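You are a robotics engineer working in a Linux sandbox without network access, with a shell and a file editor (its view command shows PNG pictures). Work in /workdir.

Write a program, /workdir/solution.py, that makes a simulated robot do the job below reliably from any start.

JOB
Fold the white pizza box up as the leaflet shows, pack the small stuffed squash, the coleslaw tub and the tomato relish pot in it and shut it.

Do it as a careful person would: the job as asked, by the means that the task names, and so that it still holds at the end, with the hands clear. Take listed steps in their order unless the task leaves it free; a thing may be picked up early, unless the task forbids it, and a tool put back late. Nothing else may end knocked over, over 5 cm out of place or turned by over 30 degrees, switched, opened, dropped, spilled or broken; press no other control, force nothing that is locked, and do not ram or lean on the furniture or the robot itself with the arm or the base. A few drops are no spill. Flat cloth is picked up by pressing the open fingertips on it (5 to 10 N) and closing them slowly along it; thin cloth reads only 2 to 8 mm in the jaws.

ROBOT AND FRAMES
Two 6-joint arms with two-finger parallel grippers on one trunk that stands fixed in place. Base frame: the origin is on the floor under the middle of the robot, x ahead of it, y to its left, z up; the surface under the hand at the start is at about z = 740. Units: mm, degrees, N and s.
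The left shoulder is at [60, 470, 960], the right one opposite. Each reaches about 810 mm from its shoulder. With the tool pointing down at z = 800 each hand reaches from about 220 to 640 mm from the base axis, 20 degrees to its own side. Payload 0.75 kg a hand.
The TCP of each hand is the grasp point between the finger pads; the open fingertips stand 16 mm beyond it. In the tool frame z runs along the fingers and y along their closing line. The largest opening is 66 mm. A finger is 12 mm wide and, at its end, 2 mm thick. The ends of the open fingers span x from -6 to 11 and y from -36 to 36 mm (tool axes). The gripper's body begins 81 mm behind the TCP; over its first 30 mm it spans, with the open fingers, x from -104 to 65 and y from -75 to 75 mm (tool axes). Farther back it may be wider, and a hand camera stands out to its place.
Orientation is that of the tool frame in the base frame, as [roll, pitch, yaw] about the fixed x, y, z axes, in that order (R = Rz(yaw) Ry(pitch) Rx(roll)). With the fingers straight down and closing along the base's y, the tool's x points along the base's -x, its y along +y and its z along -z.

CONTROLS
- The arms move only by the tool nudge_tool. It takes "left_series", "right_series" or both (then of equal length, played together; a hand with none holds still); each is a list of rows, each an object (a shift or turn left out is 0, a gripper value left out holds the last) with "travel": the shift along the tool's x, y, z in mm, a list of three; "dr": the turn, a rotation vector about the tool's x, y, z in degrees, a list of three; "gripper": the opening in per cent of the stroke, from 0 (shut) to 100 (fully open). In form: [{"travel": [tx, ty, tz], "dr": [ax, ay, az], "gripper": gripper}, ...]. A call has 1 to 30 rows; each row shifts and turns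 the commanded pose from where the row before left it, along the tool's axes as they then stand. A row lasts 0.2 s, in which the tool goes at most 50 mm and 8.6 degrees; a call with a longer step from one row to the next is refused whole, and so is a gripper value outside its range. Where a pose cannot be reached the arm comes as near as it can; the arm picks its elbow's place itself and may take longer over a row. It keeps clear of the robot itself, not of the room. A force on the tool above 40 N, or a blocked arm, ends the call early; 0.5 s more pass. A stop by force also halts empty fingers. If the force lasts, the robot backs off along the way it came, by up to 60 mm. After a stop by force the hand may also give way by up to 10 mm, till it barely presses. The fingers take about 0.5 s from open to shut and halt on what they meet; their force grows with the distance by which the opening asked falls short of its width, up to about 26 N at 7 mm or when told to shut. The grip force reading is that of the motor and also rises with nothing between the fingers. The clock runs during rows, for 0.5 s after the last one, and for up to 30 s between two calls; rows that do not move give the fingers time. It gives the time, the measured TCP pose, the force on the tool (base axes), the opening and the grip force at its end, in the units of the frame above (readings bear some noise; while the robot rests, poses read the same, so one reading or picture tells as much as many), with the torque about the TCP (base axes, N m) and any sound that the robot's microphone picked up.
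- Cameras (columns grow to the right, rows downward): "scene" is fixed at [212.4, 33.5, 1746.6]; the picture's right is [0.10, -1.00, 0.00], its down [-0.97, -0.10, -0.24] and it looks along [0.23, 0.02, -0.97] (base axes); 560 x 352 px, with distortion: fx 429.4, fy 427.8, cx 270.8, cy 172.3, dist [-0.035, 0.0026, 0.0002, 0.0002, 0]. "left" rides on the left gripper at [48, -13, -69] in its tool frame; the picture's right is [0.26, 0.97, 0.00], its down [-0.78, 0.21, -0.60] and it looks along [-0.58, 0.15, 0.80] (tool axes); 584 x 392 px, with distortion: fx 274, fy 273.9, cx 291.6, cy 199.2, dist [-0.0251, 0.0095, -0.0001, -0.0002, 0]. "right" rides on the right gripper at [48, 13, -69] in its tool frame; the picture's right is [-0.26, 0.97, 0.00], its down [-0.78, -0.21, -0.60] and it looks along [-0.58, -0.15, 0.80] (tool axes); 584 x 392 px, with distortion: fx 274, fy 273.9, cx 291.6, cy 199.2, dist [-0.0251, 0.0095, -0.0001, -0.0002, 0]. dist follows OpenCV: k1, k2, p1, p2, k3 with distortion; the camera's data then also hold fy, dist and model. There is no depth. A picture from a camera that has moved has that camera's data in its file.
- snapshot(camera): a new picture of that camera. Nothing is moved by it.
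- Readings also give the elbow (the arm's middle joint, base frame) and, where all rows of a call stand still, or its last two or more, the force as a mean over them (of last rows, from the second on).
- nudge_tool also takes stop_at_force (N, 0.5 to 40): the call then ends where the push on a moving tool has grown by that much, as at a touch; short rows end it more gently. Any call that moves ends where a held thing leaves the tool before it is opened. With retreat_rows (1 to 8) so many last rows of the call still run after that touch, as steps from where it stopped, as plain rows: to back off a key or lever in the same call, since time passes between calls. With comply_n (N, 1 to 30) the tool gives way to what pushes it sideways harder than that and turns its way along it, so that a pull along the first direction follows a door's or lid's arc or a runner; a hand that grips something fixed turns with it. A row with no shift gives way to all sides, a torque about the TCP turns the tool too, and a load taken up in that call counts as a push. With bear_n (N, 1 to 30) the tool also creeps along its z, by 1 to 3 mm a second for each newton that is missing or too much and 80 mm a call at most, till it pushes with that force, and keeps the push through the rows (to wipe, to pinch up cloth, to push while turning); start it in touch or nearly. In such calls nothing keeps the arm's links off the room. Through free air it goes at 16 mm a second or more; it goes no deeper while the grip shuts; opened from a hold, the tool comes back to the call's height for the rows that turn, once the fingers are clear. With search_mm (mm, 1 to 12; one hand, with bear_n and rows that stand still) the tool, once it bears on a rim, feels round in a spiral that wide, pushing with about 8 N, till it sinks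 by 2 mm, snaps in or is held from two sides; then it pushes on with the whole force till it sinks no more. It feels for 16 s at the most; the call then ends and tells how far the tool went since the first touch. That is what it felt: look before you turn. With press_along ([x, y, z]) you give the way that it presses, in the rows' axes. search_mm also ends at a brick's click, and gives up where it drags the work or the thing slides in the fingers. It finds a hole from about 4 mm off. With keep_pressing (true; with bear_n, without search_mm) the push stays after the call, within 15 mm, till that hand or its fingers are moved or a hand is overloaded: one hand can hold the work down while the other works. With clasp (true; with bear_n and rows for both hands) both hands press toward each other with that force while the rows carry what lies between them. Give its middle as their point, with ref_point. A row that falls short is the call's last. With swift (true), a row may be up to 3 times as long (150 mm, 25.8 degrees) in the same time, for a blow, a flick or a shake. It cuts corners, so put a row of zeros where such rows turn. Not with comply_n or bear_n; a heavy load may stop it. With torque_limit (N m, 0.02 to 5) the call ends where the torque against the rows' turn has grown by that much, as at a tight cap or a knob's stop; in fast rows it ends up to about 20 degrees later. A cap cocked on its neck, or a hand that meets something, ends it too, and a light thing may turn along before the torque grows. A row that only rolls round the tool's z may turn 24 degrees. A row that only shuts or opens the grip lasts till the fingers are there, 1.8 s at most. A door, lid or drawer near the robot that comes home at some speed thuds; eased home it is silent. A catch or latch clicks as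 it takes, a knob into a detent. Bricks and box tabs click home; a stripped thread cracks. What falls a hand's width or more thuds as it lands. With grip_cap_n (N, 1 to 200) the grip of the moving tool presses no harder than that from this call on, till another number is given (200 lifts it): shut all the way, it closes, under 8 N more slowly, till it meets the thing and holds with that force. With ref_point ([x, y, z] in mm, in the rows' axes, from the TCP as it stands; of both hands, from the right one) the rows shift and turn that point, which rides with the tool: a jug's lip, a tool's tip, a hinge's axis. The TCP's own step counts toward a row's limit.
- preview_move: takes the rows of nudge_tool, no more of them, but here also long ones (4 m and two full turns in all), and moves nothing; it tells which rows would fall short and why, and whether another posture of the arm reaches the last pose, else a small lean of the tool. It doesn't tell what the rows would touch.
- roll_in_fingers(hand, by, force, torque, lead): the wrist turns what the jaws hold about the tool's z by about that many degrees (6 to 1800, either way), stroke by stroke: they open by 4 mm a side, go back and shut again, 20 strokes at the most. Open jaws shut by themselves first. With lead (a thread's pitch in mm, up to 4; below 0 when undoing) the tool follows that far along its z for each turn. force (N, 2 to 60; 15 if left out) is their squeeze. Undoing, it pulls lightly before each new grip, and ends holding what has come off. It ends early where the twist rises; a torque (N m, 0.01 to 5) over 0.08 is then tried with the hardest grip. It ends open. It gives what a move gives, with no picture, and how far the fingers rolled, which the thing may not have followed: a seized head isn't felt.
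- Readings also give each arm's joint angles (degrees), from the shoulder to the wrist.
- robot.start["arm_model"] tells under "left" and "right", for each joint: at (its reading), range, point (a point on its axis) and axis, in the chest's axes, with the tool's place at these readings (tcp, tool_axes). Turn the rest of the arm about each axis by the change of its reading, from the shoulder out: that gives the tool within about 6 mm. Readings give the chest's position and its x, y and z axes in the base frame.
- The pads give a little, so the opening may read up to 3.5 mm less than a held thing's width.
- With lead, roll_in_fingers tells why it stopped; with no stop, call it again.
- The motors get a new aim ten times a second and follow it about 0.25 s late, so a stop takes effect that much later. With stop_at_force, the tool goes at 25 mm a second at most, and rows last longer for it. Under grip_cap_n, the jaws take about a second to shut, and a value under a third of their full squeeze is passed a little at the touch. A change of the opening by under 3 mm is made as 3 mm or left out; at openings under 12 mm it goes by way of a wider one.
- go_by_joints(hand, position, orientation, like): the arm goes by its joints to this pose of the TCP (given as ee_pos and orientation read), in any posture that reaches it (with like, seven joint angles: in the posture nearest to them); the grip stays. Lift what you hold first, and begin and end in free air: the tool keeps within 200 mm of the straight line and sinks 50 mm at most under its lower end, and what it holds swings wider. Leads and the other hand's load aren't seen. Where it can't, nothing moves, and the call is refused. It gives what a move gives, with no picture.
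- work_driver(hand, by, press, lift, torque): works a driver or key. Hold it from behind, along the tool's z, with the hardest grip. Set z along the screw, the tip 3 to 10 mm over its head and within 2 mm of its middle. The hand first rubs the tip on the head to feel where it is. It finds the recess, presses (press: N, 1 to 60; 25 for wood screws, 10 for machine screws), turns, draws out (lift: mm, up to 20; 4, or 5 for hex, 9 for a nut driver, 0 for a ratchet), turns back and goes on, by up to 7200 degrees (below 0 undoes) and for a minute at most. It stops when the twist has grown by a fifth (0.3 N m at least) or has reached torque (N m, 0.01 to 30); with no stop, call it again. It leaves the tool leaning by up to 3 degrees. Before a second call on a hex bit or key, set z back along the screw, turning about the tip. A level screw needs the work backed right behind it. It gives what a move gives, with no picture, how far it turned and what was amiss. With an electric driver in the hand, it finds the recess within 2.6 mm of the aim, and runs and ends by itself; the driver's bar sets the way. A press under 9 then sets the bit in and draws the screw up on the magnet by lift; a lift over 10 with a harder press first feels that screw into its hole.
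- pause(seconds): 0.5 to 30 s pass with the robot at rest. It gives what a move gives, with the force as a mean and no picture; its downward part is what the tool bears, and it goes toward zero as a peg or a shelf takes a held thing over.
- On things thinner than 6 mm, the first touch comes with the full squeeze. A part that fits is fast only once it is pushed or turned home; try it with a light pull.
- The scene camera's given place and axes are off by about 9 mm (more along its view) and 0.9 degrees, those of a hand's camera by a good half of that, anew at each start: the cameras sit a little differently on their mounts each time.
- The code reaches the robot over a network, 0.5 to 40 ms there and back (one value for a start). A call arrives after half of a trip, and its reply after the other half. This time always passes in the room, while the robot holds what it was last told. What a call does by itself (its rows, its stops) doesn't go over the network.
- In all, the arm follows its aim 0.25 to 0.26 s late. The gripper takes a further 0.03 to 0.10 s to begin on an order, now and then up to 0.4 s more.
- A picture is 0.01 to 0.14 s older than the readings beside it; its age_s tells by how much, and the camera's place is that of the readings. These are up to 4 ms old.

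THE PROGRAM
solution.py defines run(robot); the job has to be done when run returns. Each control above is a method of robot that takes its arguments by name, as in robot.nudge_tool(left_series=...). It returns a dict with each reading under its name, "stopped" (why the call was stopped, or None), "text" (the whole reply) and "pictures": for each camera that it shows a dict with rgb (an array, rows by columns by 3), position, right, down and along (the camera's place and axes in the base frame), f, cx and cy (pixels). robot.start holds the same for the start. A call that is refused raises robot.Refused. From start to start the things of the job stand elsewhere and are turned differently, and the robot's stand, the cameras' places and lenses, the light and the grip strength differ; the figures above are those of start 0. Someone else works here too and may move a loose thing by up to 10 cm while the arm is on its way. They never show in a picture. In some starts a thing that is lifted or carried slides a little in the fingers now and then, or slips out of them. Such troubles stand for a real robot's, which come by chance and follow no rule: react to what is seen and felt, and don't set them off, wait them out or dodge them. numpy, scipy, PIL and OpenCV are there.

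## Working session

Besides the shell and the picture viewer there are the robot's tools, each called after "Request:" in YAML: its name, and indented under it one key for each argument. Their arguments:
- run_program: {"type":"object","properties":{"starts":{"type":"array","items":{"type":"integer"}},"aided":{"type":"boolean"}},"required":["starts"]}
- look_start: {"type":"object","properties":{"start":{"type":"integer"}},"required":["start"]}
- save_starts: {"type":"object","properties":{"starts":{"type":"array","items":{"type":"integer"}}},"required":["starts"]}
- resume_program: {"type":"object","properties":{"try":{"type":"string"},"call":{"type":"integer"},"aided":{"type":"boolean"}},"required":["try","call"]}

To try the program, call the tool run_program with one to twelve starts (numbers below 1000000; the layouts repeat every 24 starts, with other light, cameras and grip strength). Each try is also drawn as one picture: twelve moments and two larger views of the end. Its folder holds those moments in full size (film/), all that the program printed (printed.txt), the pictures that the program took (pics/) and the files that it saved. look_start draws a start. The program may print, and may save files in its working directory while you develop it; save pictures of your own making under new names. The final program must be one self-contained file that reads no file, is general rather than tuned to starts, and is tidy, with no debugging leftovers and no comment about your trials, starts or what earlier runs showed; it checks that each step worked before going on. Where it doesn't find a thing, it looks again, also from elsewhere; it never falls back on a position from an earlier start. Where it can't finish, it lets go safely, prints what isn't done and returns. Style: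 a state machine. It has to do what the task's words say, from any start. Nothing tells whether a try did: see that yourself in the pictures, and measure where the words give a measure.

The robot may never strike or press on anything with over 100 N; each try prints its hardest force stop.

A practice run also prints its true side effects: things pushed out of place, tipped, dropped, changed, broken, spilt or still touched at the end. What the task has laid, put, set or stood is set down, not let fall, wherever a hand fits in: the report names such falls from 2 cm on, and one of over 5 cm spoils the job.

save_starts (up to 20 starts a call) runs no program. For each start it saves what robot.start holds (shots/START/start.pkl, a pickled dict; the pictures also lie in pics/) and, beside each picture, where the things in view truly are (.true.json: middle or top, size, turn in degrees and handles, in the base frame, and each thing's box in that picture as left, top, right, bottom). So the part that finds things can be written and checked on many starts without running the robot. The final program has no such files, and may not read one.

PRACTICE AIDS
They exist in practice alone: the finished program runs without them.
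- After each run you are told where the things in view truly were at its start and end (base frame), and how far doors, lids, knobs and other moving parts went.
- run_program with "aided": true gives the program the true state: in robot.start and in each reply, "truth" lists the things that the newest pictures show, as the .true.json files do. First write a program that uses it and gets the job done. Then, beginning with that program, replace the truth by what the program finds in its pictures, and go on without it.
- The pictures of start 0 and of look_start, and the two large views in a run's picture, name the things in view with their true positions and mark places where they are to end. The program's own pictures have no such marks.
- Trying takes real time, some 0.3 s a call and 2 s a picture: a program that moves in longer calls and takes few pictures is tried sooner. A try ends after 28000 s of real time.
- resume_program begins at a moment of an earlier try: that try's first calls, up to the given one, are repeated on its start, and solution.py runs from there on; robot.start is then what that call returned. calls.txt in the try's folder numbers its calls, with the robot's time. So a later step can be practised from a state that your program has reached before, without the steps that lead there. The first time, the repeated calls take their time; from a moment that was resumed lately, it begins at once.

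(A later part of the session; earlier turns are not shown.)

```bash
cd /workdir; cat src/g_fold.py
```

```text
# ---------------------------------------------------------------- folding

class Crease(NamedTuple):
    """How a panel is bent up. Card springs back by about half, so it is bent well past where it is to rest."""
    panel: int
    length: float
    places: tuple  # along the crease
    rest: float  # the least angle at which it has to stay
    goal: float  # of a stroke
    hold: float = 0
    sweep: tuple = ()  # goal, radius and hold of the stroke that folds a panel over once it stands
    beside: tuple = ()
    first: tuple = (30, 12)  # tilt and squeeze of the first stroke, in which only friction holds the edge
    squeeze: float = 9


FRONT_EARS = (NEAR_FRONT_EAR, FAR_FRONT_EAR)
SIDE_CREASES = [Crease(side, 48.6, (0, -45, 45), 79, 132, 0, (165, 30, 8), (EARS[sx, -1], EARS[sx, 1]))
                for sx, side in SIDES.items()]
# Squeezed harder, the roll buckles at the inner wall's crease instead.
ROLL_CREASE = Crease(TOP, 53, (-10, 15), 71, 135, 2, (150, 28, 3), (INNER, *FRONT_EARS), (44, 8), 8)
# The stroke that takes the front wall upright has to begin from well up.
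WALL_CREASE = Crease(FRONT, 51, (-10, 15), 25, 66, beside=(TOP, INNER, NEAR_SIDE, FAR_SIDE, *FRONT_EARS))
UPRIGHT_CREASE = WALL_CREASE._replace(rest=43, goal=86, hold=22)
LID_CREASES = [*(Crease(wing, 40.2, (0, -25, 25), 41, 88, 5) for wing in WINGS.values()),
               Crease(FLAP, 40.5, (0, -45, 45), 95, 125, 0, (178, 27, 6))]


class Stroke(Step):
    """The open fingers straddle a crease: the inner one holds the card down, the outer one takes the panel's edge up."""
    PRESS, STEEPEST, DEEPEST = 25, 47, 46
    ASIDE, LOW = 6, 20  # a panel that looks lower than this may be lying flat

    def __init__(self, crease, along, finger):
        panel = PANELS[crease.panel]
        self.crease, self.finger = crease, finger
        self.out, self.axis = panel.out, np.cross(panel.out, Z)
        self.middle = panel.crease + along * self.axis + Z * CARD / 2
        self.inset = 14  # of the inner fingertip, from the crease
        self.keys, self.spots = {1: [self.way(-7, OPEN, aside=self.ASIDE / 2)]}, [self.middle + self.out * (crease.length + 5)]
        self.inset = 40
        self.keys[1] += [self.way(0, OPEN, up=75), self.way(24, 50), self.way(self.STEEPEST, 40)]

    @classmethod
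    def options(cls, crease):
        return [cls(crease, along, finger) for along in crease.places for finger in (1, -1)]

    def way(self, tilt, width, press=0, up=0, aside=0, grip=None):
        return Way(self.middle + self.out * (aside - self.inset) + Z * up, turn(self.axis * tilt) @ frame(-Z, self.out * self.finger),
                   width, -self.finger, -Z * press - self.out * 2 * (press > 20), grip)

    def widest(self, rest):
        """The inset at which the outer finger just clears the edge of a panel at this angle."""
        return OPEN - self.crease.length * (1 if rest < self.LOW else cosd(rest) - .1 * sind(rest))

    def span(self, angle, tilt):
        """The opening with the panel at this angle and its edge on the outer finger, which tapers."""
        length, inset = self.crease.length, self.inset
        height = length * sind(angle - tilt) - inset * sind(tilt)
        return inset * cosd(tilt) + length * cosd(angle - tilt) - .1 * height + CARD / 2 * abs(sind(angle - tilt))

    def carried(self, rest, tilt):
        """The panel's angle if its edge stays where it first met the outer finger."""
        return tilt + np.degrees(np.arcsin(np.minimum(1, self.inset * sind(tilt) / self.crease.length + sind(rest))))

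    def carry_out(self, work):
        hand, crease = work.right, self.crease
        self.inset = min(self.widest(work.box.angles[crease.panel]) - 4, self.DEEPEST)
        work.approach(hand, self.way(0, OPEN, up=work.ceiling(), aside=self.ASIDE))
        level = self.land(work)
        rest = work.box.angles[crease.panel]
        if crease.sweep and rest > 52:
            reached = self.sweep(work, *crease.sweep)
            for ear in set(crease.beside) & set(EARS.values()) if crease in SIDE_CREASES else ():
                work.box = work.box.bent(ear, -9, 5)  # splayed by the floor
        else:
            reached = self.bend(work, rest, level)
        self.straighten(work, rest)
        work.expect(crease.panel, max(rest, .58 * (reached - 8)), crease.beside)
        work.withdraw(hand, [self.way(3, OPEN), self.way(3, OPEN, up=5, aside=-4),
                             self.way(0, OPEN, up=work.ceiling() + 10, aside=-4)], [crease.panel])
        if work.box.angles[crease.panel] < min(rest + 3, crease.rest):
            raise Setback("the card did not come up")

    def land(self, work):
        """Set the inner fingertip down and check where; returns the tilt at which the stroke begins."""
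        hand, aside = work.right, self.ASIDE
        for _ in range(3):
            rest = work.box.angles[self.crease.panel]
            self.inset = min(self.widest(rest) - 4, self.DEEPEST)
            if rest < self.LOW:
                work.home_in(hand, work.placed([self.way(-2, OPEN, up=16, aside=aside), self.way(-7, OPEN, up=11)]))
                level = self.rock(work)
            else:
                work.home_in(hand, work.placed([self.way(0, OPEN, up=10, aside=aside), self.way(0, OPEN, up=6)]))
                work.touch(hand, self.way(0, OPEN, 16))
                work.see(hand, [HELD])
                level = 0
            self.inset = (self.middle - work.box.local(hand.tip(-self.finger))) @ self.out
            if 4 < self.inset < self.widest(work.box.angles[self.crease.panel]) + 1 and (rest >= self.LOW or level < -.6):
                return self.load(work, level, rest < self.LOW)
            work.move(hand, work.placed([self.way(0, OPEN), self.way(0, OPEN, up=10)]))
            aside = 0
        raise Setback("the fingers do not come down across the crease")

    def rock(self, work):
        """Touch the table with the outer fingertip and the card with the inner; returns the tilt at which both touch."""
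        hand = work.right
        work.bear(hand, work.placed([self.way(-7, OPEN, up=5), self.way(-7, OPEN, 20, up=5)]))
        on_table = hand.joints
        work.bear(hand, work.placed([self.way(1, OPEN, 20)]))
        hand.raised(TABLE + CARD - hand.tip(-self.finger)[2])
        work.see(hand, [HELD])
        return np.degrees((hand.tip(self.finger, on_table)[2] - hand.tip(-self.finger)[2]) / OPEN)

    def tilt(self, work):
        along = work.right.pose()[1][:, 2] @ work.box.axes
        return atand(along @ self.out, -along[2])

    def load(self, work, level, flat):
        """Bear on the card, with the outer fingertip right down if the panel is flat; returns the tilt to ask for."""
        asked = level
        work.bear(work.right, work.placed([self.way(asked, OPEN, self.PRESS)]))
        for _ in range(2):
            if flat and self.tilt(work) > level + .4:
                asked -= min(self.tilt(work) - level, 1.5)
                work.bear(work.right, work.placed([self.way(asked, OPEN, self.PRESS)]))
        return asked

    def bend(self, work, rest, level):
        """Pinch the edge and lean inward about the inner fingertip; returns about how far the panel got."""
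        hand, goal = work.right, self.crease.goal
        steepest, squeeze = self.crease.first if rest < 7 else (self.STEEPEST, self.crease.squeeze)
        tilts, slack = np.arange(10, steepest + 1), np.clip(self.inset, 6, 11)
        top = tilts[min(np.searchsorted(self.carried(rest, tilts), goal), len(tilts) - 1)]
        ways = []
        for tilt in np.linspace(level, top, 10):
            angle = min(goal, self.carried(rest, tilt), tilt + max(45, rest + (goal - top - rest) * tilt / top))
            width = self.span(angle, tilt)
            ways.append(self.way(tilt, width - 2 * bool(ways), self.PRESS, grip=max(width - slack, self.span(goal, tilt) - 3)))
        work.bear(hand, work.placed(ways[:1] * 3), grip_cap_n=squeeze * (1 + .1 * min(work.setbacks, 2)))
        went_on = work.bear(hand, work.placed(ways[1:4]))
        if rest < self.LOW and hand.squeeze < 2:
            return rest  # the edge has slipped from the finger
        if not (went_on and work.bear(hand, work.placed(ways[4:]))):
            return (rest + angle) / 2
        if goal > 100 and angle > top + 42:
            widths = np.linspace(hand.opening, self.span(goal, top), 5)[[1, 2, 3, 4, 4]]
            work.move(hand, work.placed([self.way(top, width, self.PRESS) for width in widths]), swing=6, grip_cap_n=14)
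            angle = goal
        if self.crease.hold and angle > goal - 10:
            work.wait(self.crease.hold)
        return angle

    def sweep(self, work, goal, radius, hold):
        """Fold a standing panel over with the outer fingertip on its face."""
        poses = [(15, 62), (28, 54)]
        for angle in np.linspace(110, goal, 6):
            out, up = self.inset + radius * cosd(angle) + 2.4 * sind(angle), radius * sind(angle) - 2.4 * cosd(angle) - 1.4
            poses.append((min(self.STEEPEST, atand(up, out)), np.hypot(out, up)))
        if work.bear(work.right, work.placed([self.way(*pose, self.PRESS - 2) for pose in poses]), grip_cap_n=200):
            work.wait(hold)
            work.move(work.right, work.placed([self.way(tilt, width + 3, 18) for tilt, width in poses[-2:0:-1]]))
        return goal

    def straighten(self, work, rest):
        """Let the panel spring back and stand the hand upright again, still holding the card down."""
        hand = work.right
        top, width = max(self.tilt(work), 1), hand.opening
        ways = [self.way(top, width, 20, grip=width + 4)]
        for share in np.linspace(1, 0, int(top / 8) + 2)[1:]:
            ways.append(self.way(top * share, OPEN - max(0, 62 - width) * share ** (4 if rest < 7 else 1.4), 18))
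        work.move(hand, work.placed(ways))


class WallStroke(Stroke):
    """The front wall is raised by its top corner. Once it is upright, the inner finger eases the roll back open a little."""
    STEEPEST, ASIDE = 45, 12

    def bend(self, work, rest, level):
        reached, hand = super().bend(work, rest, level), work.right
        for side in SIDES.values():
            work.box = work.box.bent(side, min(work.box.angles[side], 78), 5)  # the ears ride up on the wall
        if reached > 76:
            ways = work.placed([self.way(tilt, self.span(reached + 2 * (tilt < 20), tilt), self.PRESS)
                                for tilt in (40, 33, 26, 19, 12, 6, 3)])
            if work.bear(hand, ways[:4], each=2, grip_cap_n=10) and work.bear(hand, ways[4:], each=2, grip_cap_n=14):
                work.wait(8)
            work.box = work.box.bent(TOP, 64, 5)
        return reached


class Orbit(Step):
    """One fingertip holds the floor down near a corner while the other goes round it and pushes the ear in, low down.

    Places are given from the corner: along the flat ear, inward, and with a lean that keeps the finger off the ear's top.
    """
    ANCHOR, PRESS, HOLD, REST, LEAST = (-30, 25), 23, 3, 66, 54
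    PATH = [(12, -26, 6), (29, -4, 14), (30, 4, 14), (29, 12, 14), (25.5, 20, 12), (20, 26.5, 9), (12.5, 32, 6),
            (4, 35, 3), (-5.5, 36, 0), (-16, 33.5, 0)]
    BACK = [(-5.5, 36, 0), (4, 36, 0), (22, 25, 0)]

    def __init__(self, corner, finger):
        self.corner, self.finger = corner, finger
        self.keys = {1: [self.way(self.PATH[0], up=75)] + [self.way(place) for place in self.PATH[:2] + self.PATH[3::3]]}
        self.spots = [self.keys[1][1].point]

    @classmethod
    def options(cls, corner):
        return [cls(corner, finger) for finger in (1, -1)]

    def way(self, place, press=0, up=0):
        (sx, sy), (along, inward, leaning) = self.corner, place
        anchor = vec(sx * (SIDE_X - self.ANCHOR[1]), sy * (EAR_Y + self.ANCHOR[0]), CARD)
        span = vec(-sx * (inward - self.ANCHOR[1]), sy * (along - self.ANCHOR[0]), 0)
        closing, onward = unit(span), sx * sy * np.cross(Z, unit(span))
        if np.cross(self.finger * closing, -Z) @ onward < 0:
            leaning *= 1.6
        axes = turn(np.cross(closing, Z) * 4.5) @ frame(onward * sind(leaning) - Z * cosd(leaning), self.finger * closing)
        return Way(anchor + Z * (up + 5 * sind(leaning)), axes, min(OPEN, norm(span)), -self.finger, -Z * press)

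    def carry_out(self, work):
        hand, ear, first, last = work.right, EARS[self.corner], self.PATH[0], self.BACK[-1]
        work.approach(hand, self.way(first, up=work.ceiling()))
        work.home_in(hand, work.placed([self.way(first, up=8)]))
        work.touch(hand, self.way(first, 16))
        if work.move(hand, work.placed([self.way(place, self.PRESS) for place in self.PATH]), grip_cap_n=200):
            work.wait(self.HOLD)
        work.move(hand, work.placed([self.way(place, self.PRESS - 4) for place in self.BACK]))
        work.expect(ear, self.REST, [SIDES[self.corner[0]]])
        above = self.way(last, up=work.ceiling())
        work.withdraw(hand, [self.way(last), above, above._replace(width=OPEN)], [ear])


class SecondOrbit(Orbit):
    """A back ear is folded almost onto its side, so that it stays square and the back wall can rise behind it."""
    ANCHOR, PRESS, HOLD, REST, LEAST = (-22, 63), 20, 2.5, 96, 87
    PATH = [(37, 32, 0), (24, 33, 0), (10, 35, 0), (-5, 35, 0), (-18, 32, 0), (-28, 27, 0), (-32, 24, 0)]
    BACK = [(-28, 27, 0), (-18, 32, 0), (-5, 35, 0), (10, 35, 0), (22, 33, 0)]


class Lock(Step):
    """Push the front wall upright, roll its inner wall over the ears and squeeze the tabs into their slots."""
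    DRIFTS, REACH, ROLL = (0, 55, 105), 33, 8.2
    WIDE, CLOSE, STRIDE = 48, 36, 21  # openings

    def __init__(self, x, finger):
        self.x, self.finger = x, finger
        self.keys = {1: [self.way(122, 110, -20, OPEN), self.way(30, 50, -20, OPEN), self.way(20, 45, 34, 50),
                         self.way(25, 10, 12, 30)]}

    @classmethod
    def options(cls):
        return [cls(-10, 1), cls(10, -1)]

    def way(self, y, z, tilt, width, press=0, pull=0, outer=False, grip=None):
        """A waypoint of the inner fingertip, or of the outer one."""
        return Way(vec(self.x, y, z), about(0, tilt) @ frame(-Z, Y * self.finger), width,
                   self.finger if outer else -self.finger, -Z * press - Y * pull, grip)

    def go(self, work, *ways, **options):
        return work.move(work.right, work.placed(ways), step=6, swing=6, **options)

    def where(self, work, outer=False):
        return work.box.local(work.right.tip(self.finger if outer else -self.finger))[1:]

    def carry_out(self, work):
        hand = work.right
        if front_stands(work.box):
            work.approach(hand, self.way(WALL_Y + 8, 110, 0, OPEN, outer=True))
            work.glide(hand, work.placed([self.way(WALL_Y + 8, 20, 0, OPEN, outer=True)]))
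        else:
            work.approach(hand, self.way(*self.first_touch(work.box) + (13, 45), -20, OPEN))
            if not (self.push_up(work) and (self.roll_over(work) or self.free_ears(work) and self.roll_over(work))):
                self.give_up(work)
                return
        clicked = self.seat(work) or self.seat(work)
        work.box = work.box.moved(work.box.axes @ Y * (self.where(work, outer=True)[0] - WALL_Y - 5))
        rising = self.way(WALL_Y + 6, 110, 0, hand.opening, outer=True)
        if clicked:
            work.box = self.standing(work.box, 96.5, 1.5)
            work.withdraw(hand, [rising, rising._replace(width=OPEN)], [FRONT])
        else:
            work.move(hand, work.placed([rising, rising._replace(width=OPEN)]), free=True)
            work.decide(hand, [self.standing(work.box, 100, 4), self.standing(work.box, 68, 8),
                               self.loose(work.box.moved(work.box.axes @ Y * -20), 25)])

    def give_up(self, work):
        """Let the walls spring back."""
        y, z = self.where(work)
        work.box = self.loose(work.box.moved(work.box.axes @ Y * (y - 52)), 4)
        work.withdraw(work.right, [self.way(52, z + 4, -15, OPEN), self.way(80, 85, -15, OPEN), self.way(95, 115, -10, OPEN)], [FRONT])

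    @staticmethod
    def standing(box, inner, doubt):
        for panel in (FRONT, *SIDES.values(), *FRONT_EARS):
            box = box.bent(panel, 89.3, 1.5)
        return box.bent(TOP, 131 - inner / 2, doubt).bent(INNER, inner, doubt)

    @staticmethod
    def loose(box, inner):
        for panel, angle in (*((side, 86) for side in SIDES.values()), *((ear, 80) for ear in FRONT_EARS)):
            box = box.bent(panel, angle, 6)
        return box.bent(FRONT, 44, 12).bent(TOP, 72, 8).bent(INNER, inner, 3 + inner / 3)

    def first_touch(self, box):
        """A point of the inner wall that leaves the fingertip room to slide toward its edge."""
        wall, inner = box.angles[FRONT], box.angles[[FRONT, TOP, INNER]].sum()
        return vec(WALL_Y + WALL * cosd(wall) + self.REACH * cosd(inner) + 2.4 * sind(inner),
                   CARD / 2 + WALL * sind(wall) + self.REACH * sind(inner) - 2.4 * cosd(inner))

    def push_up(self, work):
        """The inner fingertip draws the box along by the inner wall while it takes that down onto the ears.

        This raises the front wall, and the outer finger closes up behind it. Tells whether it came up far enough.
        """
        (y, z), wide, close = self.first_touch(work.box), self.WIDE, self.CLOSE
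        work.home_in(work.right, work.placed([self.way(y + 11, z + 1, -20, wide)]), within=2.5)
        self.go(work, self.way(y - 2, z - 1, -20, wide), self.way(y - 29, z - 4, -20, wide, 1, 1), self.way(y - 48, 62, -20, wide, 2, 1),
                self.way(y - 67, 58, -17, wide, 3, 2), grip_cap_n=200)
        self.go(work, self.way(y - 76, 55, -15, close + 5, 4, 3), self.way(y - 84, 52.5, -12, close, 6, 3))
        self.go(work, self.way(y - 87, 52, -12, close, 12, 4))
        if self.where(work)[1] > 51:
            self.go(work, self.way(y - 94, 55, -12, close, 6, 4), self.way(y - 104, 51, -12, close, 14, 5))
        return 34 < self.where(work)[1] < 53

    def roll_over(self, work):
        """The inner fingertip takes the inner wall down to the front wall; tells whether nothing was in the way."""
        hand = work.right
        y, z = self.where(work)
        hinge = y + hand.opening - self.ROLL
        hand.settle(-Z * np.clip(hand.force[2], 4, 18) - Y * 2)
        for slope, radius, tilt, press, slack in ((20, 29, -10, 12, 0), (30, 30, -5, 12, 0), (41, 32, 0, 12, 0),
                                                  (54, 34, 2, 12, 0), (67, 35, 3, 10, 0), (80, 33, 4, 7, -2)):
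            inward, down = radius * cosd(slope) + 1.4 * sind(slope), radius * sind(slope) - 1.4 * cosd(slope)
            z = min(z, WALL + CARD / 2 - down)
            self.go(work, self.way(hinge - inward, z, tilt, self.ROLL + inward + slack, press, 2 * (slope < 35)), grip_cap_n=200)
            if work.overloaded or self.where(work)[1] > max(z + 3.5, 43):
                return False
        return True

    def free_ears(self, work):
        """Ears that the inner wall has dragged inward block it. The outer fingertip feels for the wall's top and holds it,
        while the inner one lets them spring back. Tells whether the wall stayed up.
        """
        hand = work.right
        y, z = self.where(work)
        self.go(work, *(self.way(y, z, -12, width, 14, 2) for width in (hand.opening, 30, 26, 22, 22, 22)), grip_cap_n=4)
        (y, z), span = self.where(work), hand.opening
        if span < 24:
            return False
        hand.settle(hand.aim.push)
        over, onto = np.degrees((vec(58, 50.5) - z) / span)
        self.go(work, self.way(y, z, -12, span + 4, 14, 2, grip=span + 4), self.way(y, z, over, span + 4, 14, 2))
        self.go(work, *[self.way(y, z, over, span - 5, 14, 2)] * 2, self.way(y, z, onto, span - 5, 16, 2), grip_cap_n=200)
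        y, z = self.where(work, outer=True)
        for ways in ([self.way(y, z, onto - 3, span - 5, 23, 6, True), self.way(y - 3, z, -12, span - 5, 23, 9, True)],
                     [self.way(y - 7, z, -17, self.STRIDE, 23, 9, True)] * 2):
            self.go(work, *ways)
            if self.where(work, outer=True)[1] < min(z - 3.5, 46.5):
                return False
        self.go(work, self.way(y - 7, z, 0, self.STRIDE, 21, 7, True), self.way(y - 7, z, 8, self.STRIDE, 17, 5, True))
        self.step_off(work)
        return True

    def step_off(self, work):
        """The inner fingertip takes the load over, near its crease, and the outer finger goes back behind the wall."""
        y, z = self.where(work)
        work.right.settle(-Z * 17)
        self.go(work, self.way(y, z - 1, 20, self.STRIDE, 13, 1), self.way(y - 1, z - 1, 34, self.STRIDE, 9, 1))
        z += np.clip(z - 2 - self.where(work)[1], 0, 6) - 1
        self.go(work, self.way(y - 1, z, 34, self.STRIDE, 9, 1), *[self.way(y - 1, z, 34, self.WIDE, 9, 1)] * 2)
        self.go(work, self.way(y + 6, z, -12, self.WIDE, 9, 1))
        self.go(work, self.way(y + 5, z, -12, self.CLOSE, 9, 1))

    def seat(self, work):
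        """The tabs jam on the floor short of their slots; rocking the squeezed wall walks them on.

        They sink in when it is let go; tells whether they were heard to.
        """
        hand, work.heard = work.right, ""
        y = self.where(work, outer=True)[0]
        for tilts in ((5, 5, 5, 5), *[(13, 13, -5, -5, 5)] * 9):
            self.go(work, *(self.way(y, 20, tilt, 12, outer=True, grip=0) for tilt in tilts), grip_cap_n=200)
            if hand.opening < 9.4 or "click" in work.heard:
                break
        self.go(work, *[self.way(y, 13, 3, 12, outer=True, grip=0)] * 2)
        y, z = self.where(work, outer=True)
        self.go(work, *[self.way(y + 4, z, 3, 30 if hand.opening < 11.5 else 50, outer=True)] * 3)
        return "click" in work.heard
```

```bash
cd /workdir; cat src/h_lid.py; cat dev/hook.py
```

```text
# ---------------------------------------------------------------- the lid

def by_lid(x, along, out, back, total):
    """A point along the lid from its crease and out from its inner face, with the back wall and the lid at these angles."""
    return (vec(x, -WALL_Y - WALL * cosd(back), CARD / 2 + WALL * sind(back))
            + along * vec(0, -cosd(total), sind(total)) + out * vec(0, sind(total), cosd(total)))


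class RaiseLid(Step):
    """The left hand holds the floor down. The right one lifts the lid by a wing, then takes it in the fork of its
    fingers and leans it far over the box, so that it stays standing."""
    side = -1
    PRESS, FARTHEST = 19, 152
    ANCHORS = (5, -79, 27), (16, -62, 26), (14, -80, 33)  # place, heading and tilt at which the hand clears the front wall

    def __init__(self, box, y, heading, tilt, wing, finger):
        ahead = vec(cosd(heading), sind(heading), 0)
        self.anchor = Way(vec(-20, y, CARD), frame(ahead * sind(tilt) - Z * cosd(tilt), -ahead), 0)
        self.wing, self.finger, self.flat = wing, finger, lid_angle(box) < 14
        self.keys = {-1: [self.anchor.shifted(Z * 90), self.anchor, self.retreat()],
                     1: [self.fork(22, back=90)] + [self.fork(angle) for angle in (22, 60, 97, 125, self.FARTHEST)]}
        self.more_keys = {1: [self.pinch(0, 50, 95), self.pinch(0, 50), self.pinch(62)]} if self.flat else {}

    @classmethod
    def options(cls, box):
        return [cls(box, *anchor, wing, finger) for anchor in cls.ANCHORS for wing in (1, -1) for finger in (1, -1)]

    def retreat(self):
        return self.anchor.shifted(vec(-10, 170, 135))

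    def pinch(self, angle, width=3, height=9, inset=2):
        return Way(by_lid(self.wing * (LID_X - inset), 75, height, angle, angle), about(0, -.45 * angle) @ frame(-Z, -X),
                   width, self.wing, grip=0 if width <= 3 else None)

    def fork(self, angle, width=OPEN, off=0, down=0, back=0):
        """The lower fingertip lies on the lid's outer face, and the flap between the fingers."""
        axes = about(0, np.clip(160 - angle, 12, 75)) @ frame(-Z, Y * self.finger)
        point = by_lid(0, 113 + np.clip((70 - angle) / 3, 0, 15), -CARD / 2 - off, min(angle, 90), angle)
        return Way(point - back * axes[:, 2], axes, width, -self.finger, down * vec(0, cosd(angle), -sind(angle)))

    def carry_out(self, work):
        left = work.left
        work.approach(left, self.anchor.shifted(Z * 90)._replace(width=OPEN))
        work.glide(left, work.placed([self.anchor.shifted(Z * 60), self.anchor.shifted(Z * 10)]), grip_cap_n=200)
        work.touch(left, self.anchor._replace(push=-Z * self.PRESS))
        if self.flat:
            self.lift(work)
        self.lean_over(work)
        for panel, angle, doubt in ((BACK, 46, 7), (LID, 30, 7), (NEAR_WING, 38, 6), (FAR_WING, 38, 6), (FLAP, 100, 3)):
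            work.box = work.box.bent(panel, angle, doubt)
        work.park([work.right], work.ceiling() + 15)
        work.glide(left, [left.here()._replace(width=OPEN)] * 3)
        if not work.see(left) or work.box.doubts[[BACK, LID]].max() > 4:
            work.find(left, (BACK, LID))

    def lift(self, work):
        hand = work.right
        work.approach(hand, self.pinch(0, OPEN, 95, 6))
        work.home_in(hand, work.placed([self.pinch(0, 52, 50, 6), self.pinch(0, 52, 9, 6)]))
        closing = [self.pinch(0, *way) for way in ((36, 6, 4), (28, 7, 3), (20, 8), (12, 9))]
        work.move(hand, work.placed(closing + [self.pinch(0)] * 4), grip_cap_n=200)
        if not 1 < hand.opening < 7:
            raise Setback("the lid's wing is not between the fingers")
        if not work.move(hand, work.placed([self.pinch(angle) for angle in (10, 20, 30, 40, 50, 62)]), step=12, grip_cap_n=16):
            work.box = work.box.bent(BACK, 10, 8)
            raise Setback("the lid's wing slipped away")
        work.wait(4)
        work.move(hand, work.placed([self.pinch(angle) for angle in (50, 40, 32)]), step=20)
        work.move(hand, work.placed([self.pinch(32, width, inset=5) for width in (15, 30, 45, 50)]))
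        work.box = work.box.bent(BACK, 21, 6).bent(WINGS[self.wing], 50, 4)
        work.withdraw(hand, [self.pinch(32, 50, inset=5).shifted(Z * 50), self.pinch(0, OPEN, 160, 5)])
        if lid_angle(work.box) < 14:
            raise Setback("the lid has not come up")

    def lean_over(self, work):
        hand, left, start = work.right, work.left, lid_angle(work.box)
        work.travel(hand, self.fork(start, off=9, back=90).placed(work.box), work.ceiling() + 30)
        work.home_in(hand, work.placed([self.fork(start, off=9, back=55)]), within=2.5)
        work.glide(hand, work.placed([self.fork(start, off=9)]), step=20)
        work.move(hand, work.placed([self.fork(angle) for angle in np.linspace(start, 97, 9)]), step=15, free=True)
        for more in (0, 3, 6):  # only a firm push toward its crease keeps the lid from shoving the box away
            work.move(hand, work.placed([self.fork(97, 46)] * 2 * (not more) + [self.fork(97, 46, down=8 + more)]), grip_cap_n=200)
            if hand.force[2] > 7:
                break
        work.move(left, work.placed([self.anchor, self.anchor.shifted(-85 * self.anchor.axes[:, 2]), self.retreat()]))
        onward = ((105, 46, 7 + more), (115, 46, 5 + .7 * more), (125, 46, 3 + .3 * more), (135, 50, 0), (145, 50, 0), (self.FARTHEST, 50, 0))
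        if work.move(hand, work.placed([self.fork(angle, width, down=down) for angle, width, down in onward]), step=12):
            work.wait(10)
        work.move(hand, work.placed([self.fork(angle, 52) for angle in (140, 130, 120)]
                                    + [self.fork(angle, off=.9 * (120 - angle)) for angle in (110, 100, 90, 80)]
                                    + [self.fork(80, off=36, back=60)]), step=15)


class Clasp(Step):
    """With shut fingers, each hand lays a wing in by its edge, and both bring the lid down between them.

    Near the end the fingers roll inward from the wings' edges onto the lid's, so that the walls can pass.
    """
    ALONG, LEAD, DRIFT, OUT, ROLLED = 105, 7, 19, 26.5, 147

    def __init__(self, box):
        self.back, self.start = box.angles[BACK], lid_angle(box)
        self.wings = {side: box.angles[wing] for side, wing in WINGS.items()}
        self.keys = {side: [self.lookout(side), self.on_wing(side, self.start, 0, gap=45),
                            self.on_wing(side, self.start, .7), self.on_wing(side, 105, .7), self.on_wing(side, 122, 1),
                            self.on_wing(side, self.ROLLED, 1), self.on_lid(side, 173, 9), self.on_lid(side, 173, 12, gap=25, up=70)]
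                     for side in WINGS}

    def point(self, x, along, out, total):
        share = np.clip((total - self.start) / (135 - self.start), 0, 1)
        return by_lid(x, along, out, self.back + (90 - self.back) * share, total) + Y * self.DRIFT * share

    @staticmethod
    def axes(side, total, out):
        trail = np.interp(total, [77, 110, 150, 175], [36, 28, 8, 0])
        return frame(-vec(side * sind(out), -cosd(out) * sind(trail), cosd(out) * cosd(trail)), -X)

    def lookout(self, side):
        return Way(vec(side * 185, -110, 225), self.axes(side, 175, self.OUT))

    def on_wing(self, side, total, share, press=0, gap=0):
        wing = self.wings[side] + (93 - self.wings[side]) * share
        x = LID_X + 40 * cosd(wing) + CARD / 2 * sind(wing) + 1.1 + gap
        return Way(self.point(side * x, self.ALONG, 40 * sind(wing) + self.LEAD, total), self.axes(side, total, self.OUT),
                   0, push=-X * side * press)

    def on_lid(self, side, total, out, press=0, gap=0, up=0):
        fingers = self.axes(side, self.ROLLED, self.OUT)[:, 2]
        depth = (40 + self.LEAD + CARD / 2) / (fingers @ vec(0, sind(self.ROLLED), cosd(self.ROLLED)))
        along = self.ALONG - depth * (fingers @ vec(0, -cosd(self.ROLLED), sind(self.ROLLED)))
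        axes = self.axes(side, total, out)
        contact = self.point(side * (LID_X + CARD / 2 + gap), along, -CARD / 2, total) + Z * up
        return Way(contact + axes @ vec(0, -side * (2.08 + .434 * depth), depth), axes, 0, push=-X * side * press)

    def both(self, work, way, poses, **options):
        return work.go({hand: work.placed([way(side, *pose) for pose in poses]) for side, hand in work.hands.items()}, **options)

    def carry_out(self, work):
        work.approach(work.right, self.lookout(1))
        work.travel(work.left, self.lookout(-1).placed(work.box), work.ceiling())
        work.align(work.left)
        self.__init__(work.box)
        for side, hand in work.hands.items():
            work.home_in(hand, work.placed([self.on_wing(side, self.start, 0, gap=gap) for gap in (45, 12)]), grip_cap_n=200)
        laying = [(self.start, share, press) for share, press in ((0, 0), (.15, 0), (.3, 1), (.45, 2), (.6, 3), (.7, 4))]
        rising = [(total, .7, 5) for total in np.linspace(self.start, max(self.start, 110), 6)[1:]]
        tucking = [(114, .8, 6), (118, .9, 7)] + [(total, 1, 8) for total in range(122, self.ROLLED + 1, 5)]
        rolling = [(self.ROLLED + k, out, 8) for k, out in enumerate((21, 15, 9))] + [(total, 9, 8) for total in (154, 159, 164, 169, 173)]
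        stages = ([(self.on_wing, laying), (self.on_wing, rising)] + [(self.on_wing, [pose] * 2) for pose in tucking]
                  + [(self.on_lid, [pose] * 2) for pose in rolling])
        if not all(self.both(work, way, poses) for way, poses in stages):
            work.box = work.box.bent(BACK, 60, 14).bent(LID, 45, 14)
            raise Setback("the lid would not come down")
        self.both(work, self.on_lid, [(173, 9, 4), (173, 9), (173, 9, 0, 15), (173, 12, 0, 25, 70)])
        work.park([work.left], 90)
        work.glide(work.right, [work.right.here().shifted(Z * 40)._replace(width=OPEN)])
        shut = work.box.bent(BACK, 87, 3).bent(LID, 77, 6).bent(NEAR_WING, 89, 2).bent(FAR_WING, 89, 2)
        work.decide(work.right, [shut, work.box.bent(BACK, 55, 10).bent(LID, 42, 10)])


class Press(Step):
    """Push the lid down until it is flush with the walls."""
    SPOT = vec(0, 52, WALL + CARD)

    def __init__(self, heading, tilt):
        self.way = Way(self.SPOT, lean(heading, tilt), 0)
        self.keys = {1: [self.way.shifted(Z * 85), self.way]}

    @classmethod
    def options(cls):
        return [cls(heading, tilt) for tilt in (0, 18) for heading in (90, 135, 45, 0, 180)]

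    def carry_out(self, work):
        hand, above = work.right, self.way.shifted(Z * 85)._replace(width=OPEN)
        work.approach(hand, above)
        work.home_in(hand, work.placed([self.way.shifted(Z * 62)]), grip_cap_n=200)
        work.move(hand, work.placed([self.way]), step=8)
        for press in (3, 6, 9, 13, 17):
            if work.box.local(hand.tip())[2] > self.SPOT[2] + 1.5:
                work.move(hand, work.placed([self.way._replace(push=-Z * press)]))
        work.wait(8)
        work.box = work.box.bent(BACK, 89, 2).bent(LID, 88, 5)
        work.withdraw(hand, [self.way, self.way.shifted(Z * 40), above], [LID])


# ---- dev hook
import pickle, sys, time, zlib, traceback
np.set_printoptions(precision=1,suppress=True,linewidth=250,formatter={'float':lambda v:'%.1f'%v})
_N={'right side':1,'left side':2,'right front ear':3,'left front ear':4,'right back ear':5,'left back ear':6,'front wall':7,'wall top':8,'inner wall':9,'back wall':10,'lid':11,'right lid wing':12,'left lid wing':13,'lid flap':14}
_S='B ns fs nfe ffe nbe fbe fw wt iw bw l nw fwg fl'.split()
class D: at={}; calls=0; truth=None; ang=np.zeros(15); shown=np.zeros(15); t=0; box=None; tilt=0; pics=0; z=0; things={}; states=[]; shots=[]; work=None; stop=None; limit=1150
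def log(*a):
    with open('out.txt','a') as f: f.write(' '.join(str(x) for x in a)+'\n')
_print=print
def print(*a): log('PRINT',*a)
def _truth(r):
    for t in r.get('truth') or []:
        n=t['name']
        if n=='white pizza box': D.box=Box(vec(*t['centre'][:2],740),wrap(t['yaw']-180)); D.tilt=t['tilt']; D.z=t['centre'][2]
        elif n[16:] in _N and n.startswith('white'): D.ang[_N[n[16:]]]=t['now']
        elif 'centre' in t: D.things[n]=t
def _tr():
    o=[]
    for i in range(15):
        if abs(D.ang[i]-D.shown[i])>=1.5: o.append('%s=%.0f'%(_S[i],D.ang[i])); D.shown[i]=D.ang[i]
    for n,t in D.things.items():
        p=vec(*t['centre'],t.get('tilt',0))
        if n in D.at and norm(p-D.at[n])>2: o.append('%s %.0f,%.0f,%.0f t%.0f'%(n.split()[-1],*p)+(' B%s'%D.box.local(p[:3])[:2] if D.box else '')); D.at[n]=p
        D.at.setdefault(n,p)
    if D.box is not None: o.append('box %.0f,%.0f %.0f'%(*D.box.centre[:2],D.box.yaw)+(' z%.0f t%.0f'%(D.z,D.tilt) if D.tilt or D.z>742 else ''))
    return ' '.join(o)
def _who():
    f=sys._getframe(2); o=[]
    while f and len(o)<2:
        if f.f_code.co_name not in('go','move','bear','glide','_go','<genexpr>','<listcomp>','_see'): o.append('%s:%d'%(f.f_code.co_name,f.f_lineno) if not o else f.f_code.co_name)
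        f=f.f_back
    return '<'.join(o)
_take0=Body._take
def _take(s,r):
    D.calls+=1; D.t=r['time_s']; _take0(s,r); _truth(r); D.last=r
    if r['stopped']: log('  STOP',r['stopped'][:110])
    for l in r['text'].splitlines():
        if l.startswith('heard') or 'out of reach' in l: log('  ',l[:160])
Body._take=_take
_go0=Body.go
def _go(s,paths,*a,**k):
    ok=_go0(s,paths,*a,**k); o=[]
    for h,w in paths.items():
        b=s.box; tb=D.box or b
        o+=[h.name[0],'e',(h.pose()[0]-h.pose(h.aim.joints)[0])@b.axes,'tip',tb.local(h.tip(w[-1].finger)),'F',h.force@b.axes,'op %.1f/%.0f'%(h.opening,D.last[h.name+'_gripper_force'])]
    for h in paths: open('joints.txt','a').write(' '.join(['%d %d %d %d'%(D.calls,h.side,ok,bool(k.get('free')))]+['%.3f'%v for v in (*h.aim.joints,*inverse(h.side,*h.aim.sent),*h.joints,*h.aim.play,*h.aim.sag,*h.force)]+[_who()])+'\n')
    log('   %d %s'%(D.calls,_who()),*o,_tr()); return ok
Body.go=_go
def _picture(s,c):
    r=s.robot.snapshot(camera=c); D.calls+=1; D.pics+=1; _truth(r); D.pic=r['pictures'][c]; D.cam=c; return D.pic
Body.picture=_picture
_fit0=Workplace.fit
def _fit(s,view,doubts):
    t0=time.process_time(); f=_fit0(s,view,doubts)
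    D.shots.append(dict(n=D.pics,call=D.calls,cam=D.cam,lens={k:v for k,v in D.pic.items() if k!='rgb'},eye=view.eye,axes=view.axes,pivot=view.pivot,box=tuple(s.box),doubts=doubts,truth=D.box and tuple(D.box._replace(angles=D.ang.copy())))); pickle.dump(D.shots,open('shots.pkl','wb'))
    if not f: log('  LOOK %d %s FAILED'%(D.pics,D.cam),_tr()); return f
    b=f.box; o=[]
    for i in range(1,15):
        if s.box.doubts[i]>3 or abs(b.angles[i]-D.ang[i])>4: o.append('%s %.0f(%.0f)~%.1f'%(_S[i],b.angles[i],D.ang[i],b.doubts[i]))
    log('  LOOK %d %s %.0f %.2f blur %.1f'%(D.pics,D.cam,f.score,f.share,f.blur),'moved',s.box.local(b.centre)[:2],'%.1f'%(b.yaw-s.box.yaw),*(['err',D.box.local(b.centre)[:2],'%.1f'%(b.yaw-D.box.yaw)] if D.box else []),'rise %.1f'%(f.view.pivot-view.pivot)[2],rotvec(f.view.axes@view.axes.T)[:2],*o,'%.1fs'%(time.process_time()-t0))
    return f
Workplace.fit=_fit
_note0=Workplace.note
def _note(s,view,item):
    r=_note0(s,view,item); t=[t for n,t in D.things.items() if item.food.name in n]
    D.spots.append(dict(n=D.pics,cam=D.cam,lens={k:v for k,v in D.pic.items() if k!='rgb'},eye=view.eye,axes=view.axes,pivot=view.pivot,food=item.food.name,foot=item.foot,heading=item.heading,truth=t)); pickle.dump(D.spots,open('spots.pkl','wb'))
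    log('  SPOT %d %s %s %.2f'%(D.pics,D.cam,item.food.name,item.score),item.foot,'%.0f'%item.heading,'level',r and r.foot[2],*(['err',item.foot[:2]-t[0]['centre'][:2],'%.0f'%((item.heading-t[0]['yaw'])%180-90)] if t else [])); return r
Workplace.note=_note; D.spots=[]
_cal0=Hand.calibrate
def _cal(s,si,box,known):
    log('  CAL',s.name,[('%.0f %.2f %.1f'%(f.score,f.share,f.blur)) for _,f in si],s.camera[0]); b=_cal0(s,si,box,known)
    log('  offsets',s.offsets,s.shift,'res',[np.round(b.at(*f.box.local(f.view.pivot))-s.pose(j)[0],1).tolist() for j,f in si],'err',D.box and D.box.local(b.centre),D.box and b.yaw-D.box.yaw); return b
Hand.calibrate=_cal
_choose0=Workplace.choose
def _choose(s,tasks,later=()):
    t0=time.process_time(); st=_choose0(s,tasks,later)
    if not st: log(' NOSTEP',type(tasks[0][0]).__name__); return st
    log(' STEP',type(st).__name__,{k:(_S[v.panel] if k=='crease' else v) for k,v in vars(st).items() if k in('crease','finger','corner','middle','x','pick','place','wing')},'margin %.0f'%st.margin(s,Places.of(s.box))[0],'at',s.box.centre[:2],'%.0f'%s.box.yaw,'cpu %.1f'%(time.process_time()-t0)); return st
Workplace.choose=_choose
for _c in (Drag,Slide):
    def _wrap(f):
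        def g(s,work,path): log(' CARRY',type(s).__name__,s.way.point,work.box.centre[:2],'%.0f'%work.box.yaw,'->',path[-1].centre[:2],'%.0f'%path[-1].yaw); return f(s,work,path)
        return g
    _c.carry=_wrap(_c.carry)
def _state(name,f):
    def g(s):
        log('== %s call %d t %.0f cpu %.0f'%(name,D.calls,D.t,time.process_time()),'angles',' '.join('%s=%.0f'%(_S[i],a) for i,a in enumerate(s.work.box.angles) if a>3))
        w=s.work; r,room=w.robot,w.room; w.robot=w.room=None
        if room is not None and not getattr(D,'room',0): D.room=1; pickle.dump(vars(room),open('room.pkl','wb'))
        D.states.append((D.calls,name,_plain(s),D.ang.copy())); w.robot,w.room=r,room; pickle.dump(D.states,open('states.pkl','wb'))
        if name==D.stop or D.calls>D.limit: return 'done'
        return f(s)
    return g
def _plain(o):
    if isinstance(o,(Job,Workplace,Hand)): return ('obj',type(o).__name__,{k:_plain(v) for k,v in vars(o).items() if k!='hands'})
    if isinstance(o,tuple) and hasattr(o,'_fields'): return ('nt',type(o).__name__,[_plain(v) for v in o])
    if isinstance(o,dict): return ('dict','',[(_plain(k),_plain(v)) for k,v in o.items()])
    return copy.deepcopy(o)
def _unplain(o):
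    if isinstance(o,tuple) and len(o)==3 and isinstance(o[0],str):
        if o[0]=='dict': return {_unplain(k):_unplain(v) for k,v in o[2]}
        c=globals()[o[1]]
        if o[0]=='nt': return c(*map(_unplain,o[2]))
        x=c.__new__(c); vars(x).update({k:_unplain(v) for k,v in o[2].items()}); return x
    if isinstance(o,dict): return {k:_unplain(v) for k,v in o.items()}
    return o
for _n,_f in list(vars(Job).items()):
    if callable(_f) and _f.__code__.co_argcount==1 and not _n.startswith('_') and _n not in ('locked',): setattr(Job,_n,_state(_n,_f))
RESUME=None
def run(robot):
    _truth(robot.start)
    try:
        if RESUME:
            import base64
            (D.calls,name,st,D.ang),room=min(pickle.loads(zlib.decompress(base64.b64decode(RESUME))),key=lambda r:norm(_unplain(r[0][2]).work.right.reading[0]-robot.start['right_ee_pos'])); D.limit=D.calls+D.more; old=_unplain(st); job=Job(robot); w=old.work
            w.robot=robot; w.hands={-1:w.left,1:w.right}; w.room=Room.__new__(Room); vars(w.room).update(room)
            for k,v in vars(job.work).items(): vars(w).setdefault(k,v)
            vars(job).update(vars(old)); job.run(name)
        else: Job(robot).run()
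    except Exception: log(traceback.format_exc())
    log('END call %d t %.0f cpu %.0f'%(D.calls,D.t,time.process_time()),' '.join('%s=%.0f'%(_S[i],a) for i,a in enumerate(D.ang) if a>3))
```

```bash
cd /workdir; cat src/i_pack.py
```

```text
# ---------------------------------------------------------------- packing

class Food(NamedTuple):
    name: str
    width: float
    length: float
    height: float
    spot: tuple  # its place in the box
    likely: float  # the least score of a sighting

    @property
    def oblong(self):
        return self.length > self.width

    def packed(self):
        """The food in its place, in the box's frame."""
        return Item(self, vec(*self.spot, CARD), 90)


FOODS = [Food("relish pot", 42, 42, 30, (42, -42), .73), Food("coleslaw tub", 56, 56, 38, (42, 24), .73),
         Food("squash", 55, 123, 37, (-44, -7), .62)]


class Item(NamedTuple):
    """A food where it stands: the middle of its foot, and the heading of its length."""
    food: Food
    foot: np.ndarray
    heading: float = 0
    score: float = 0

    def body(self):
        """Points round its top."""
        rim = Spotter.ROUND * vec(self.food.length, self.food.width, 0) / 2
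        return self.foot + Z * self.food.height + rim @ about(2, self.heading).T

    def seated(self, level):
        return self._replace(foot=vec(*self.foot[:2], level))


class Spotter:
    """Finds a food by its rim: a pale lid on something darker, or yellow flesh on something less yellow."""

    ROUND = np.column_stack([cosd(np.arange(0, 360, 9)), sind(np.arange(0, 360, 9)), np.zeros(40)])
    # By how much a side faces the camera, how far below the top its silhouette runs.
    RIM, BELLY = ((-.1, .2), (0, 6)), ((.05, .4), (7.5, 17))
    POWER = .16

    def __init__(self, view, food):
        self.view, self.food = view, food
        red, green, blue = cv2.split(view.colour)
        pale = (blue > .78 * red) & (view.green < .9) & (blue > 40)
        yellow = (np.minimum(green, .8 * red) - blue) / (red + green + blue + 15)
        self.filling = ((blue < .55 * red) & (view.green < 0) if food.oblong else pale).astype("f4")
        self.tone = np.clip(yellow / .06, 0, 5) if food.oblong else (
            np.log((blue + 15) / np.sqrt(red + 15)) / .18 - .6 * np.clip(view.green, 0, 2))

    def outline(self, feet, headings, every=1):
        """Points of the silhouette and their outward normals; on the camera's side it runs below the rim."""
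        half, spins, power = vec(self.food.length, self.food.width, 2) / 2, about(2, -headings), self.POWER * self.food.oblong
        signs, sizes = np.sign(self.ROUND[::every]), np.abs(self.ROUND[::every])
        points, normals = (signs * sizes ** (1 - power) * half) @ spins, unit(signs * sizes ** (1 + power) / half) @ spins
        points = feet[:, None] + points + Z * self.food.height
        sight = self.view.eye - points
        facing = (normals * sight).sum(-1, keepdims=True) / np.maximum(sight[..., 2:], 1)
        return points - Z * np.interp(facing, *(self.BELLY if self.food.oblong else self.RIM)), normals

    def scores(self, feet, headings, slack, every=1):
        view = self.view
        points, normals = self.outline(feet, headings, every)
        slack = max(slack, 1.3 * norm(feet[0] - view.eye) / view.focal[0])
        inner, outer = (view.pixels(points + normals * step) for step in (-slack, slack))
        step = np.tanh(view.sample(self.tone, inner) - view.sample(self.tone, outer))
        seen = 1 - view.sample(view.covered, inner)
        middle = points.mean(1, keepdims=True)
        filled = view.sample(self.filling, view.pixels(middle + .72 * (points - middle)))
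        if not self.food.oblong:
            below = points[..., 2] < feet[:, 2:] + self.food.height - 4
            step = step - .8 * below * view.sample(self.filling, outer)
        return ((step - .6 * (1 - filled)) * seen + .15 * (1 - seen)).mean(1)

    def best(self, middle, reach, shunned=(), box=None):
        """The likeliest place within some reach of a point, away from the shunned ones and not behind the box."""
        view, food = self.view, self.food
        feet = middle + 4 * np.array([(x, y, 0) for x in range(-reach // 4, reach // 4 + 1) for y in range(-reach // 4, reach // 4 + 1)])
        for point in shunned:
            feet = feet[norm((feet - point)[:, :2]) > 25]
        tops = view.pixels(feet[:, None] + Z * food.height + self.ROUND[::7] * food.width / 4)
        feet = feet[view.sample(self.filling, tops).mean(1) > .7]
        if box and len(feet):
            sights = feet + Z * food.height - view.eye
            feet = feet[SHEET.shades(box.frames(), view.eye, unit(sights))[0] > norm(sights)]
        if not len(feet):
            return Item(food, NOWHERE)
        headings = np.arange(0, 180, 10 if food.oblong else 180)
        scores = np.array([self.scores(feet, np.full(len(feet), heading), 4, 2) for heading in headings])
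        items = []
        for _ in range(3):
            heading, foot = np.unravel_index(scores.argmax(), scores.shape)
            items.append(self.refine(feet[foot], headings[heading]))
            scores[:, norm(feet - feet[foot]) < 20] = -1
        return max(items, key=lambda item: item.score)

    def refine(self, foot, heading):
        """Climb to the best fit; from near by, the size also tells how far off it is."""
        sight = unit(foot + Z * self.food.height - self.view.eye)
        free = [X, Y, 2 * sight * (norm(foot - self.view.eye) < 350)]
        moves = np.array(list(itertools.product(*[(0, -1, 1)] * 3, (0, -1, 1) if self.food.oblong else (0,))))
        for pitch in (3, 3, 2, 2, 1.5, 1.5, 1, 1, 1, .5, .5):
            feet, headings = foot + pitch * moves[:, :3] @ free, heading + pitch * moves[:, 3]
            scores = self.scores(feet, headings, max(pitch, 1.2))
            best = np.argmax(scores - .01 * np.maximum(np.abs(feet[:, 2] - TABLE - BOARD / 2) - BOARD, 0))
            foot, heading = feet[best], headings[best]
        return Item(self.food, foot, heading, self.scores(feet, headings, 2.5)[best])


class Grip(NamedTuple):
    """How a hand stands to hold a food: the camera's heading, the lean toward it, and the lean to the side."""
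    side: int
    heading: float
    tilt: float
    roll: float = 0

    def way(self, item, back=0, up=0):
        axes = turn(vec(cosd(self.heading), sind(self.heading), 0) * self.roll) @ lean(self.heading, self.tilt)
        tcp = item.foot + Z * (item.food.height - 7 + up) - back * axes[:, 2]
        return Way(tcp + axes @ fingertip(0, 0), axes)

    def lookout(self, item):
        way = self.way(item, 42 + .27 * item.food.length)
        return way.shifted(way.axes[:, 0] * .24 * item.food.length)

    def awkwardness(self):
        return .35 * self.tilt + .6 * abs(self.roll)


class Pick(Step):
    """Take a food from above."""
    CARRY, SQUEEZE = 62, 5.5

    def __init__(self, item, pick):
        self.item, self.pick, self.side = item, pick, pick.side

    @classmethod
    def grips(cls, work, item):
        """For each hand and lean, the best way to take a food where it stands, and the room it leaves."""
        others = np.vstack([work.box.centre + outline_of(work.box, 2) @ work.box.axes.T,
                            *(other.body() for other in work.items.values() if other.food != item.food)])
        rolls = (0, 9, -9, 18, -18) if item.food.oblong else (0,)
        for (side, hand), tilt, roll in itertools.product(work.hands.items(), (0, 14, 21, 27, 38), rolls):
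            bearing = atand(*(item.foot - SHOULDER[side])[1::-1])
            headings = item.heading + vec(0, 180) if item.food.oblong else bearing + vec(0, 20, -20, 45, -45, 75, -75)
            rooms = []
            for grip in (Grip(side, heading, tilt, roll) for heading in headings):
                ways = [grip.lookout(item), grip.way(item), grip.way(item, up=cls.CARRY)]
                room = min(work.room.leeway(hand, ways, Places(NOWHERE[None], vec(0)), low=False)[0], AMPLE - grip.awkwardness())
                if room > 5 and gap(ways[1], others) > 5:
                    rooms.append((grip, room))
            if rooms:
                yield max(rooms, key=lambda pair: pair[1])

    def aim(self, work, hand):
        """Look at the food from just above, and correct the grip."""
        food = self.item.food
        work.travel(hand, self.pick.lookout(self.item), self.CARRY + 30 if hand is work.left else work.ceiling())
        seen = work.spot(hand, self.item)
        if not seen:
            work.doubt(self.item)
            raise Setback(f"the {food.name} is not where it was")
        spin = (seen.heading - self.item.heading + 90) % 180 - 90 if food.oblong else 0
        if norm((seen.foot - self.item.foot)[:2]) > 20 or abs(spin) > 10:
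            raise Setback(f"the {food.name} is not quite where it was")
        self.item, self.pick = seen, self.pick._replace(heading=self.pick.heading + spin)

    def take(self, work, hand):
        """Close on the food gently."""
        food, grasp = self.item.food, self.pick.way(self.item)
        work.home_in(hand, [self.pick.way(self.item, 36)])
        work.glide(hand, [grasp], step=12)
        work.move(hand, [grasp._replace(grip=0)] * 9, grip_cap_n=self.SQUEEZE + 1.5 * (not food.oblong))
        if abs(hand.opening - food.width + 2) > 6:
            raise Setback(f"the {food.name} is not between the fingers")

    def carry(self, work, hand, ways, **options):
        width = hand.opening
        if not work.move(hand, [way._replace(width=width, grip=0) for way in ways], free=True, **options) or hand.opening < width - 6:
            work.lose(self.item.food)
            raise Setback(f"the {self.item.food.name} did not stay in the fingers")

    def set_down(self, work, hand, way):
        """Lower the food to where the hand stands at this waypoint, and let go of it."""
        self.carry(work, hand, [way.shifted(Z * up) for up in (7, 1)], step=5)
        work.move(hand, [way.shifted(Z)] * 3)


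class Fetch(Pick):
    """Move a food that no hand can pack from where it stands to where the packed ones stood."""

    @classmethod
    def option(cls, work, item):
        astray = work.packed and norm((np.mean(list(work.packed.values()), 0) - item.foot)[:2]) > 40
        grips = list(cls.grips(work, item)) if astray else []
        return grips and cls(item, max(grips, key=lambda pair: pair[1] - .5 * abs(pair[0].roll))[0])

    def carry_out(self, work):
        hand = work.hands[self.side]
        self.aim(work, hand)
        self.take(work, hand)
        shift = (np.mean(list(work.packed.values()), 0) - self.item.foot) * [1, 1, 0]
        if self.item.food.oblong:
            along = about(2, self.item.heading) @ X
            shift = along * np.clip(shift @ along, -135, 135)
        moved = self.item._replace(foot=self.item.foot + shift)
        self.carry(work, hand, [self.pick.way(item, up=16) for item in (self.item, moved)], step=15)
        self.set_down(work, hand, self.pick.way(moved))
        work.items[moved.food] = moved
        work.glide(hand, [self.pick.way(moved, *off) for off in ((0, 30), (30, self.CARRY))], step=20)


class Pack(Pick):
    """Carry a food level just over the walls and set it down in its place."""

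    def __init__(self, item, pick, heading, room):
        super().__init__(item, pick)
        self.place, self.room = pick._replace(heading=heading), room
        self.keys = {pick.side: [self.place.way(item.food.packed(), up=up) for up in (self.CARRY, 0)]}

    @classmethod
    def options(cls, work, item):
        obstacles = np.vstack([outline_of(work.box, 1), *(food.packed().body() for food in work.packed)])
        options = []
        for pick, room in cls.grips(work, item):
            for heading in (90, -90) if item.food.oblong else range(-170, 181, 20):
                place = pick._replace(heading=heading)
                if min(gap(place.way(item.food.packed(), *off), obstacles) for off in ((0, 0), (0, 30), (30, cls.CARRY))) > 6:
                    options.append(cls(item, pick, heading, room))
        return options

    def spin(self, yaw):
        return wrap(self.place.heading + yaw - self.pick.heading)

    def margin(self, work, places):
        start, end = self.pick.way(self.item, up=self.CARRY), self.keys[self.side][0]
        shares = vec(0, .33, .67, 1)
        tcps = start.tcp() + shares[:, None] * (places.at([end.tcp()]) - start.tcp())
        axes = about(2, shares * self.spin(places.yaws)[:, None]) @ start.axes
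        return np.minimum(np.minimum(super().margin(work, places), work.hands[self.side].spare(tcps, axes)), self.room)

    def over(self, box, share):
        """A waypoint on the way from where the food stood to its place."""
        start, end = self.item.seated(TABLE + CARD), box.at(*self.item.food.packed().foot)
        return self.pick._replace(heading=self.pick.heading + share * self.spin(box.yaw)).way(
            start._replace(foot=start.foot + share * (end - start.foot)), up=self.CARRY)

    def carry_out(self, work):
        hand, food, aimed = work.hands[self.side], self.item.food, work.box
        self.aim(work, hand)
        self.take(work, hand)
        self.carry(work, hand, [self.over(aimed, share) for share in (0, .2, .4)], step=20)
        if work.moved_meanwhile() and self.margin(work, Places.of(work.box))[0] < 0:
            self.carry(work, hand, [self.over(aimed, .2), self.over(aimed, 0), self.pick.way(self.item, up=14)], step=15)
            self.set_down(work, hand, self.pick.way(self.item))
            raise Setback("the box was not where it had been")
        there = self.place.way(food.packed()).placed(work.box)
        self.carry(work, hand, [*(self.over(work.box, share) for share in (.6, .8, 1)), there.shifted(Z * 14)], step=15)
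        self.set_down(work, hand, there)
        work.packed[food] = work.items.pop(food).foot
        work.glide(hand, work.placed([self.place.way(food.packed(), *off) for off in ((0, 30), (30, self.CARRY))]), step=20)
```

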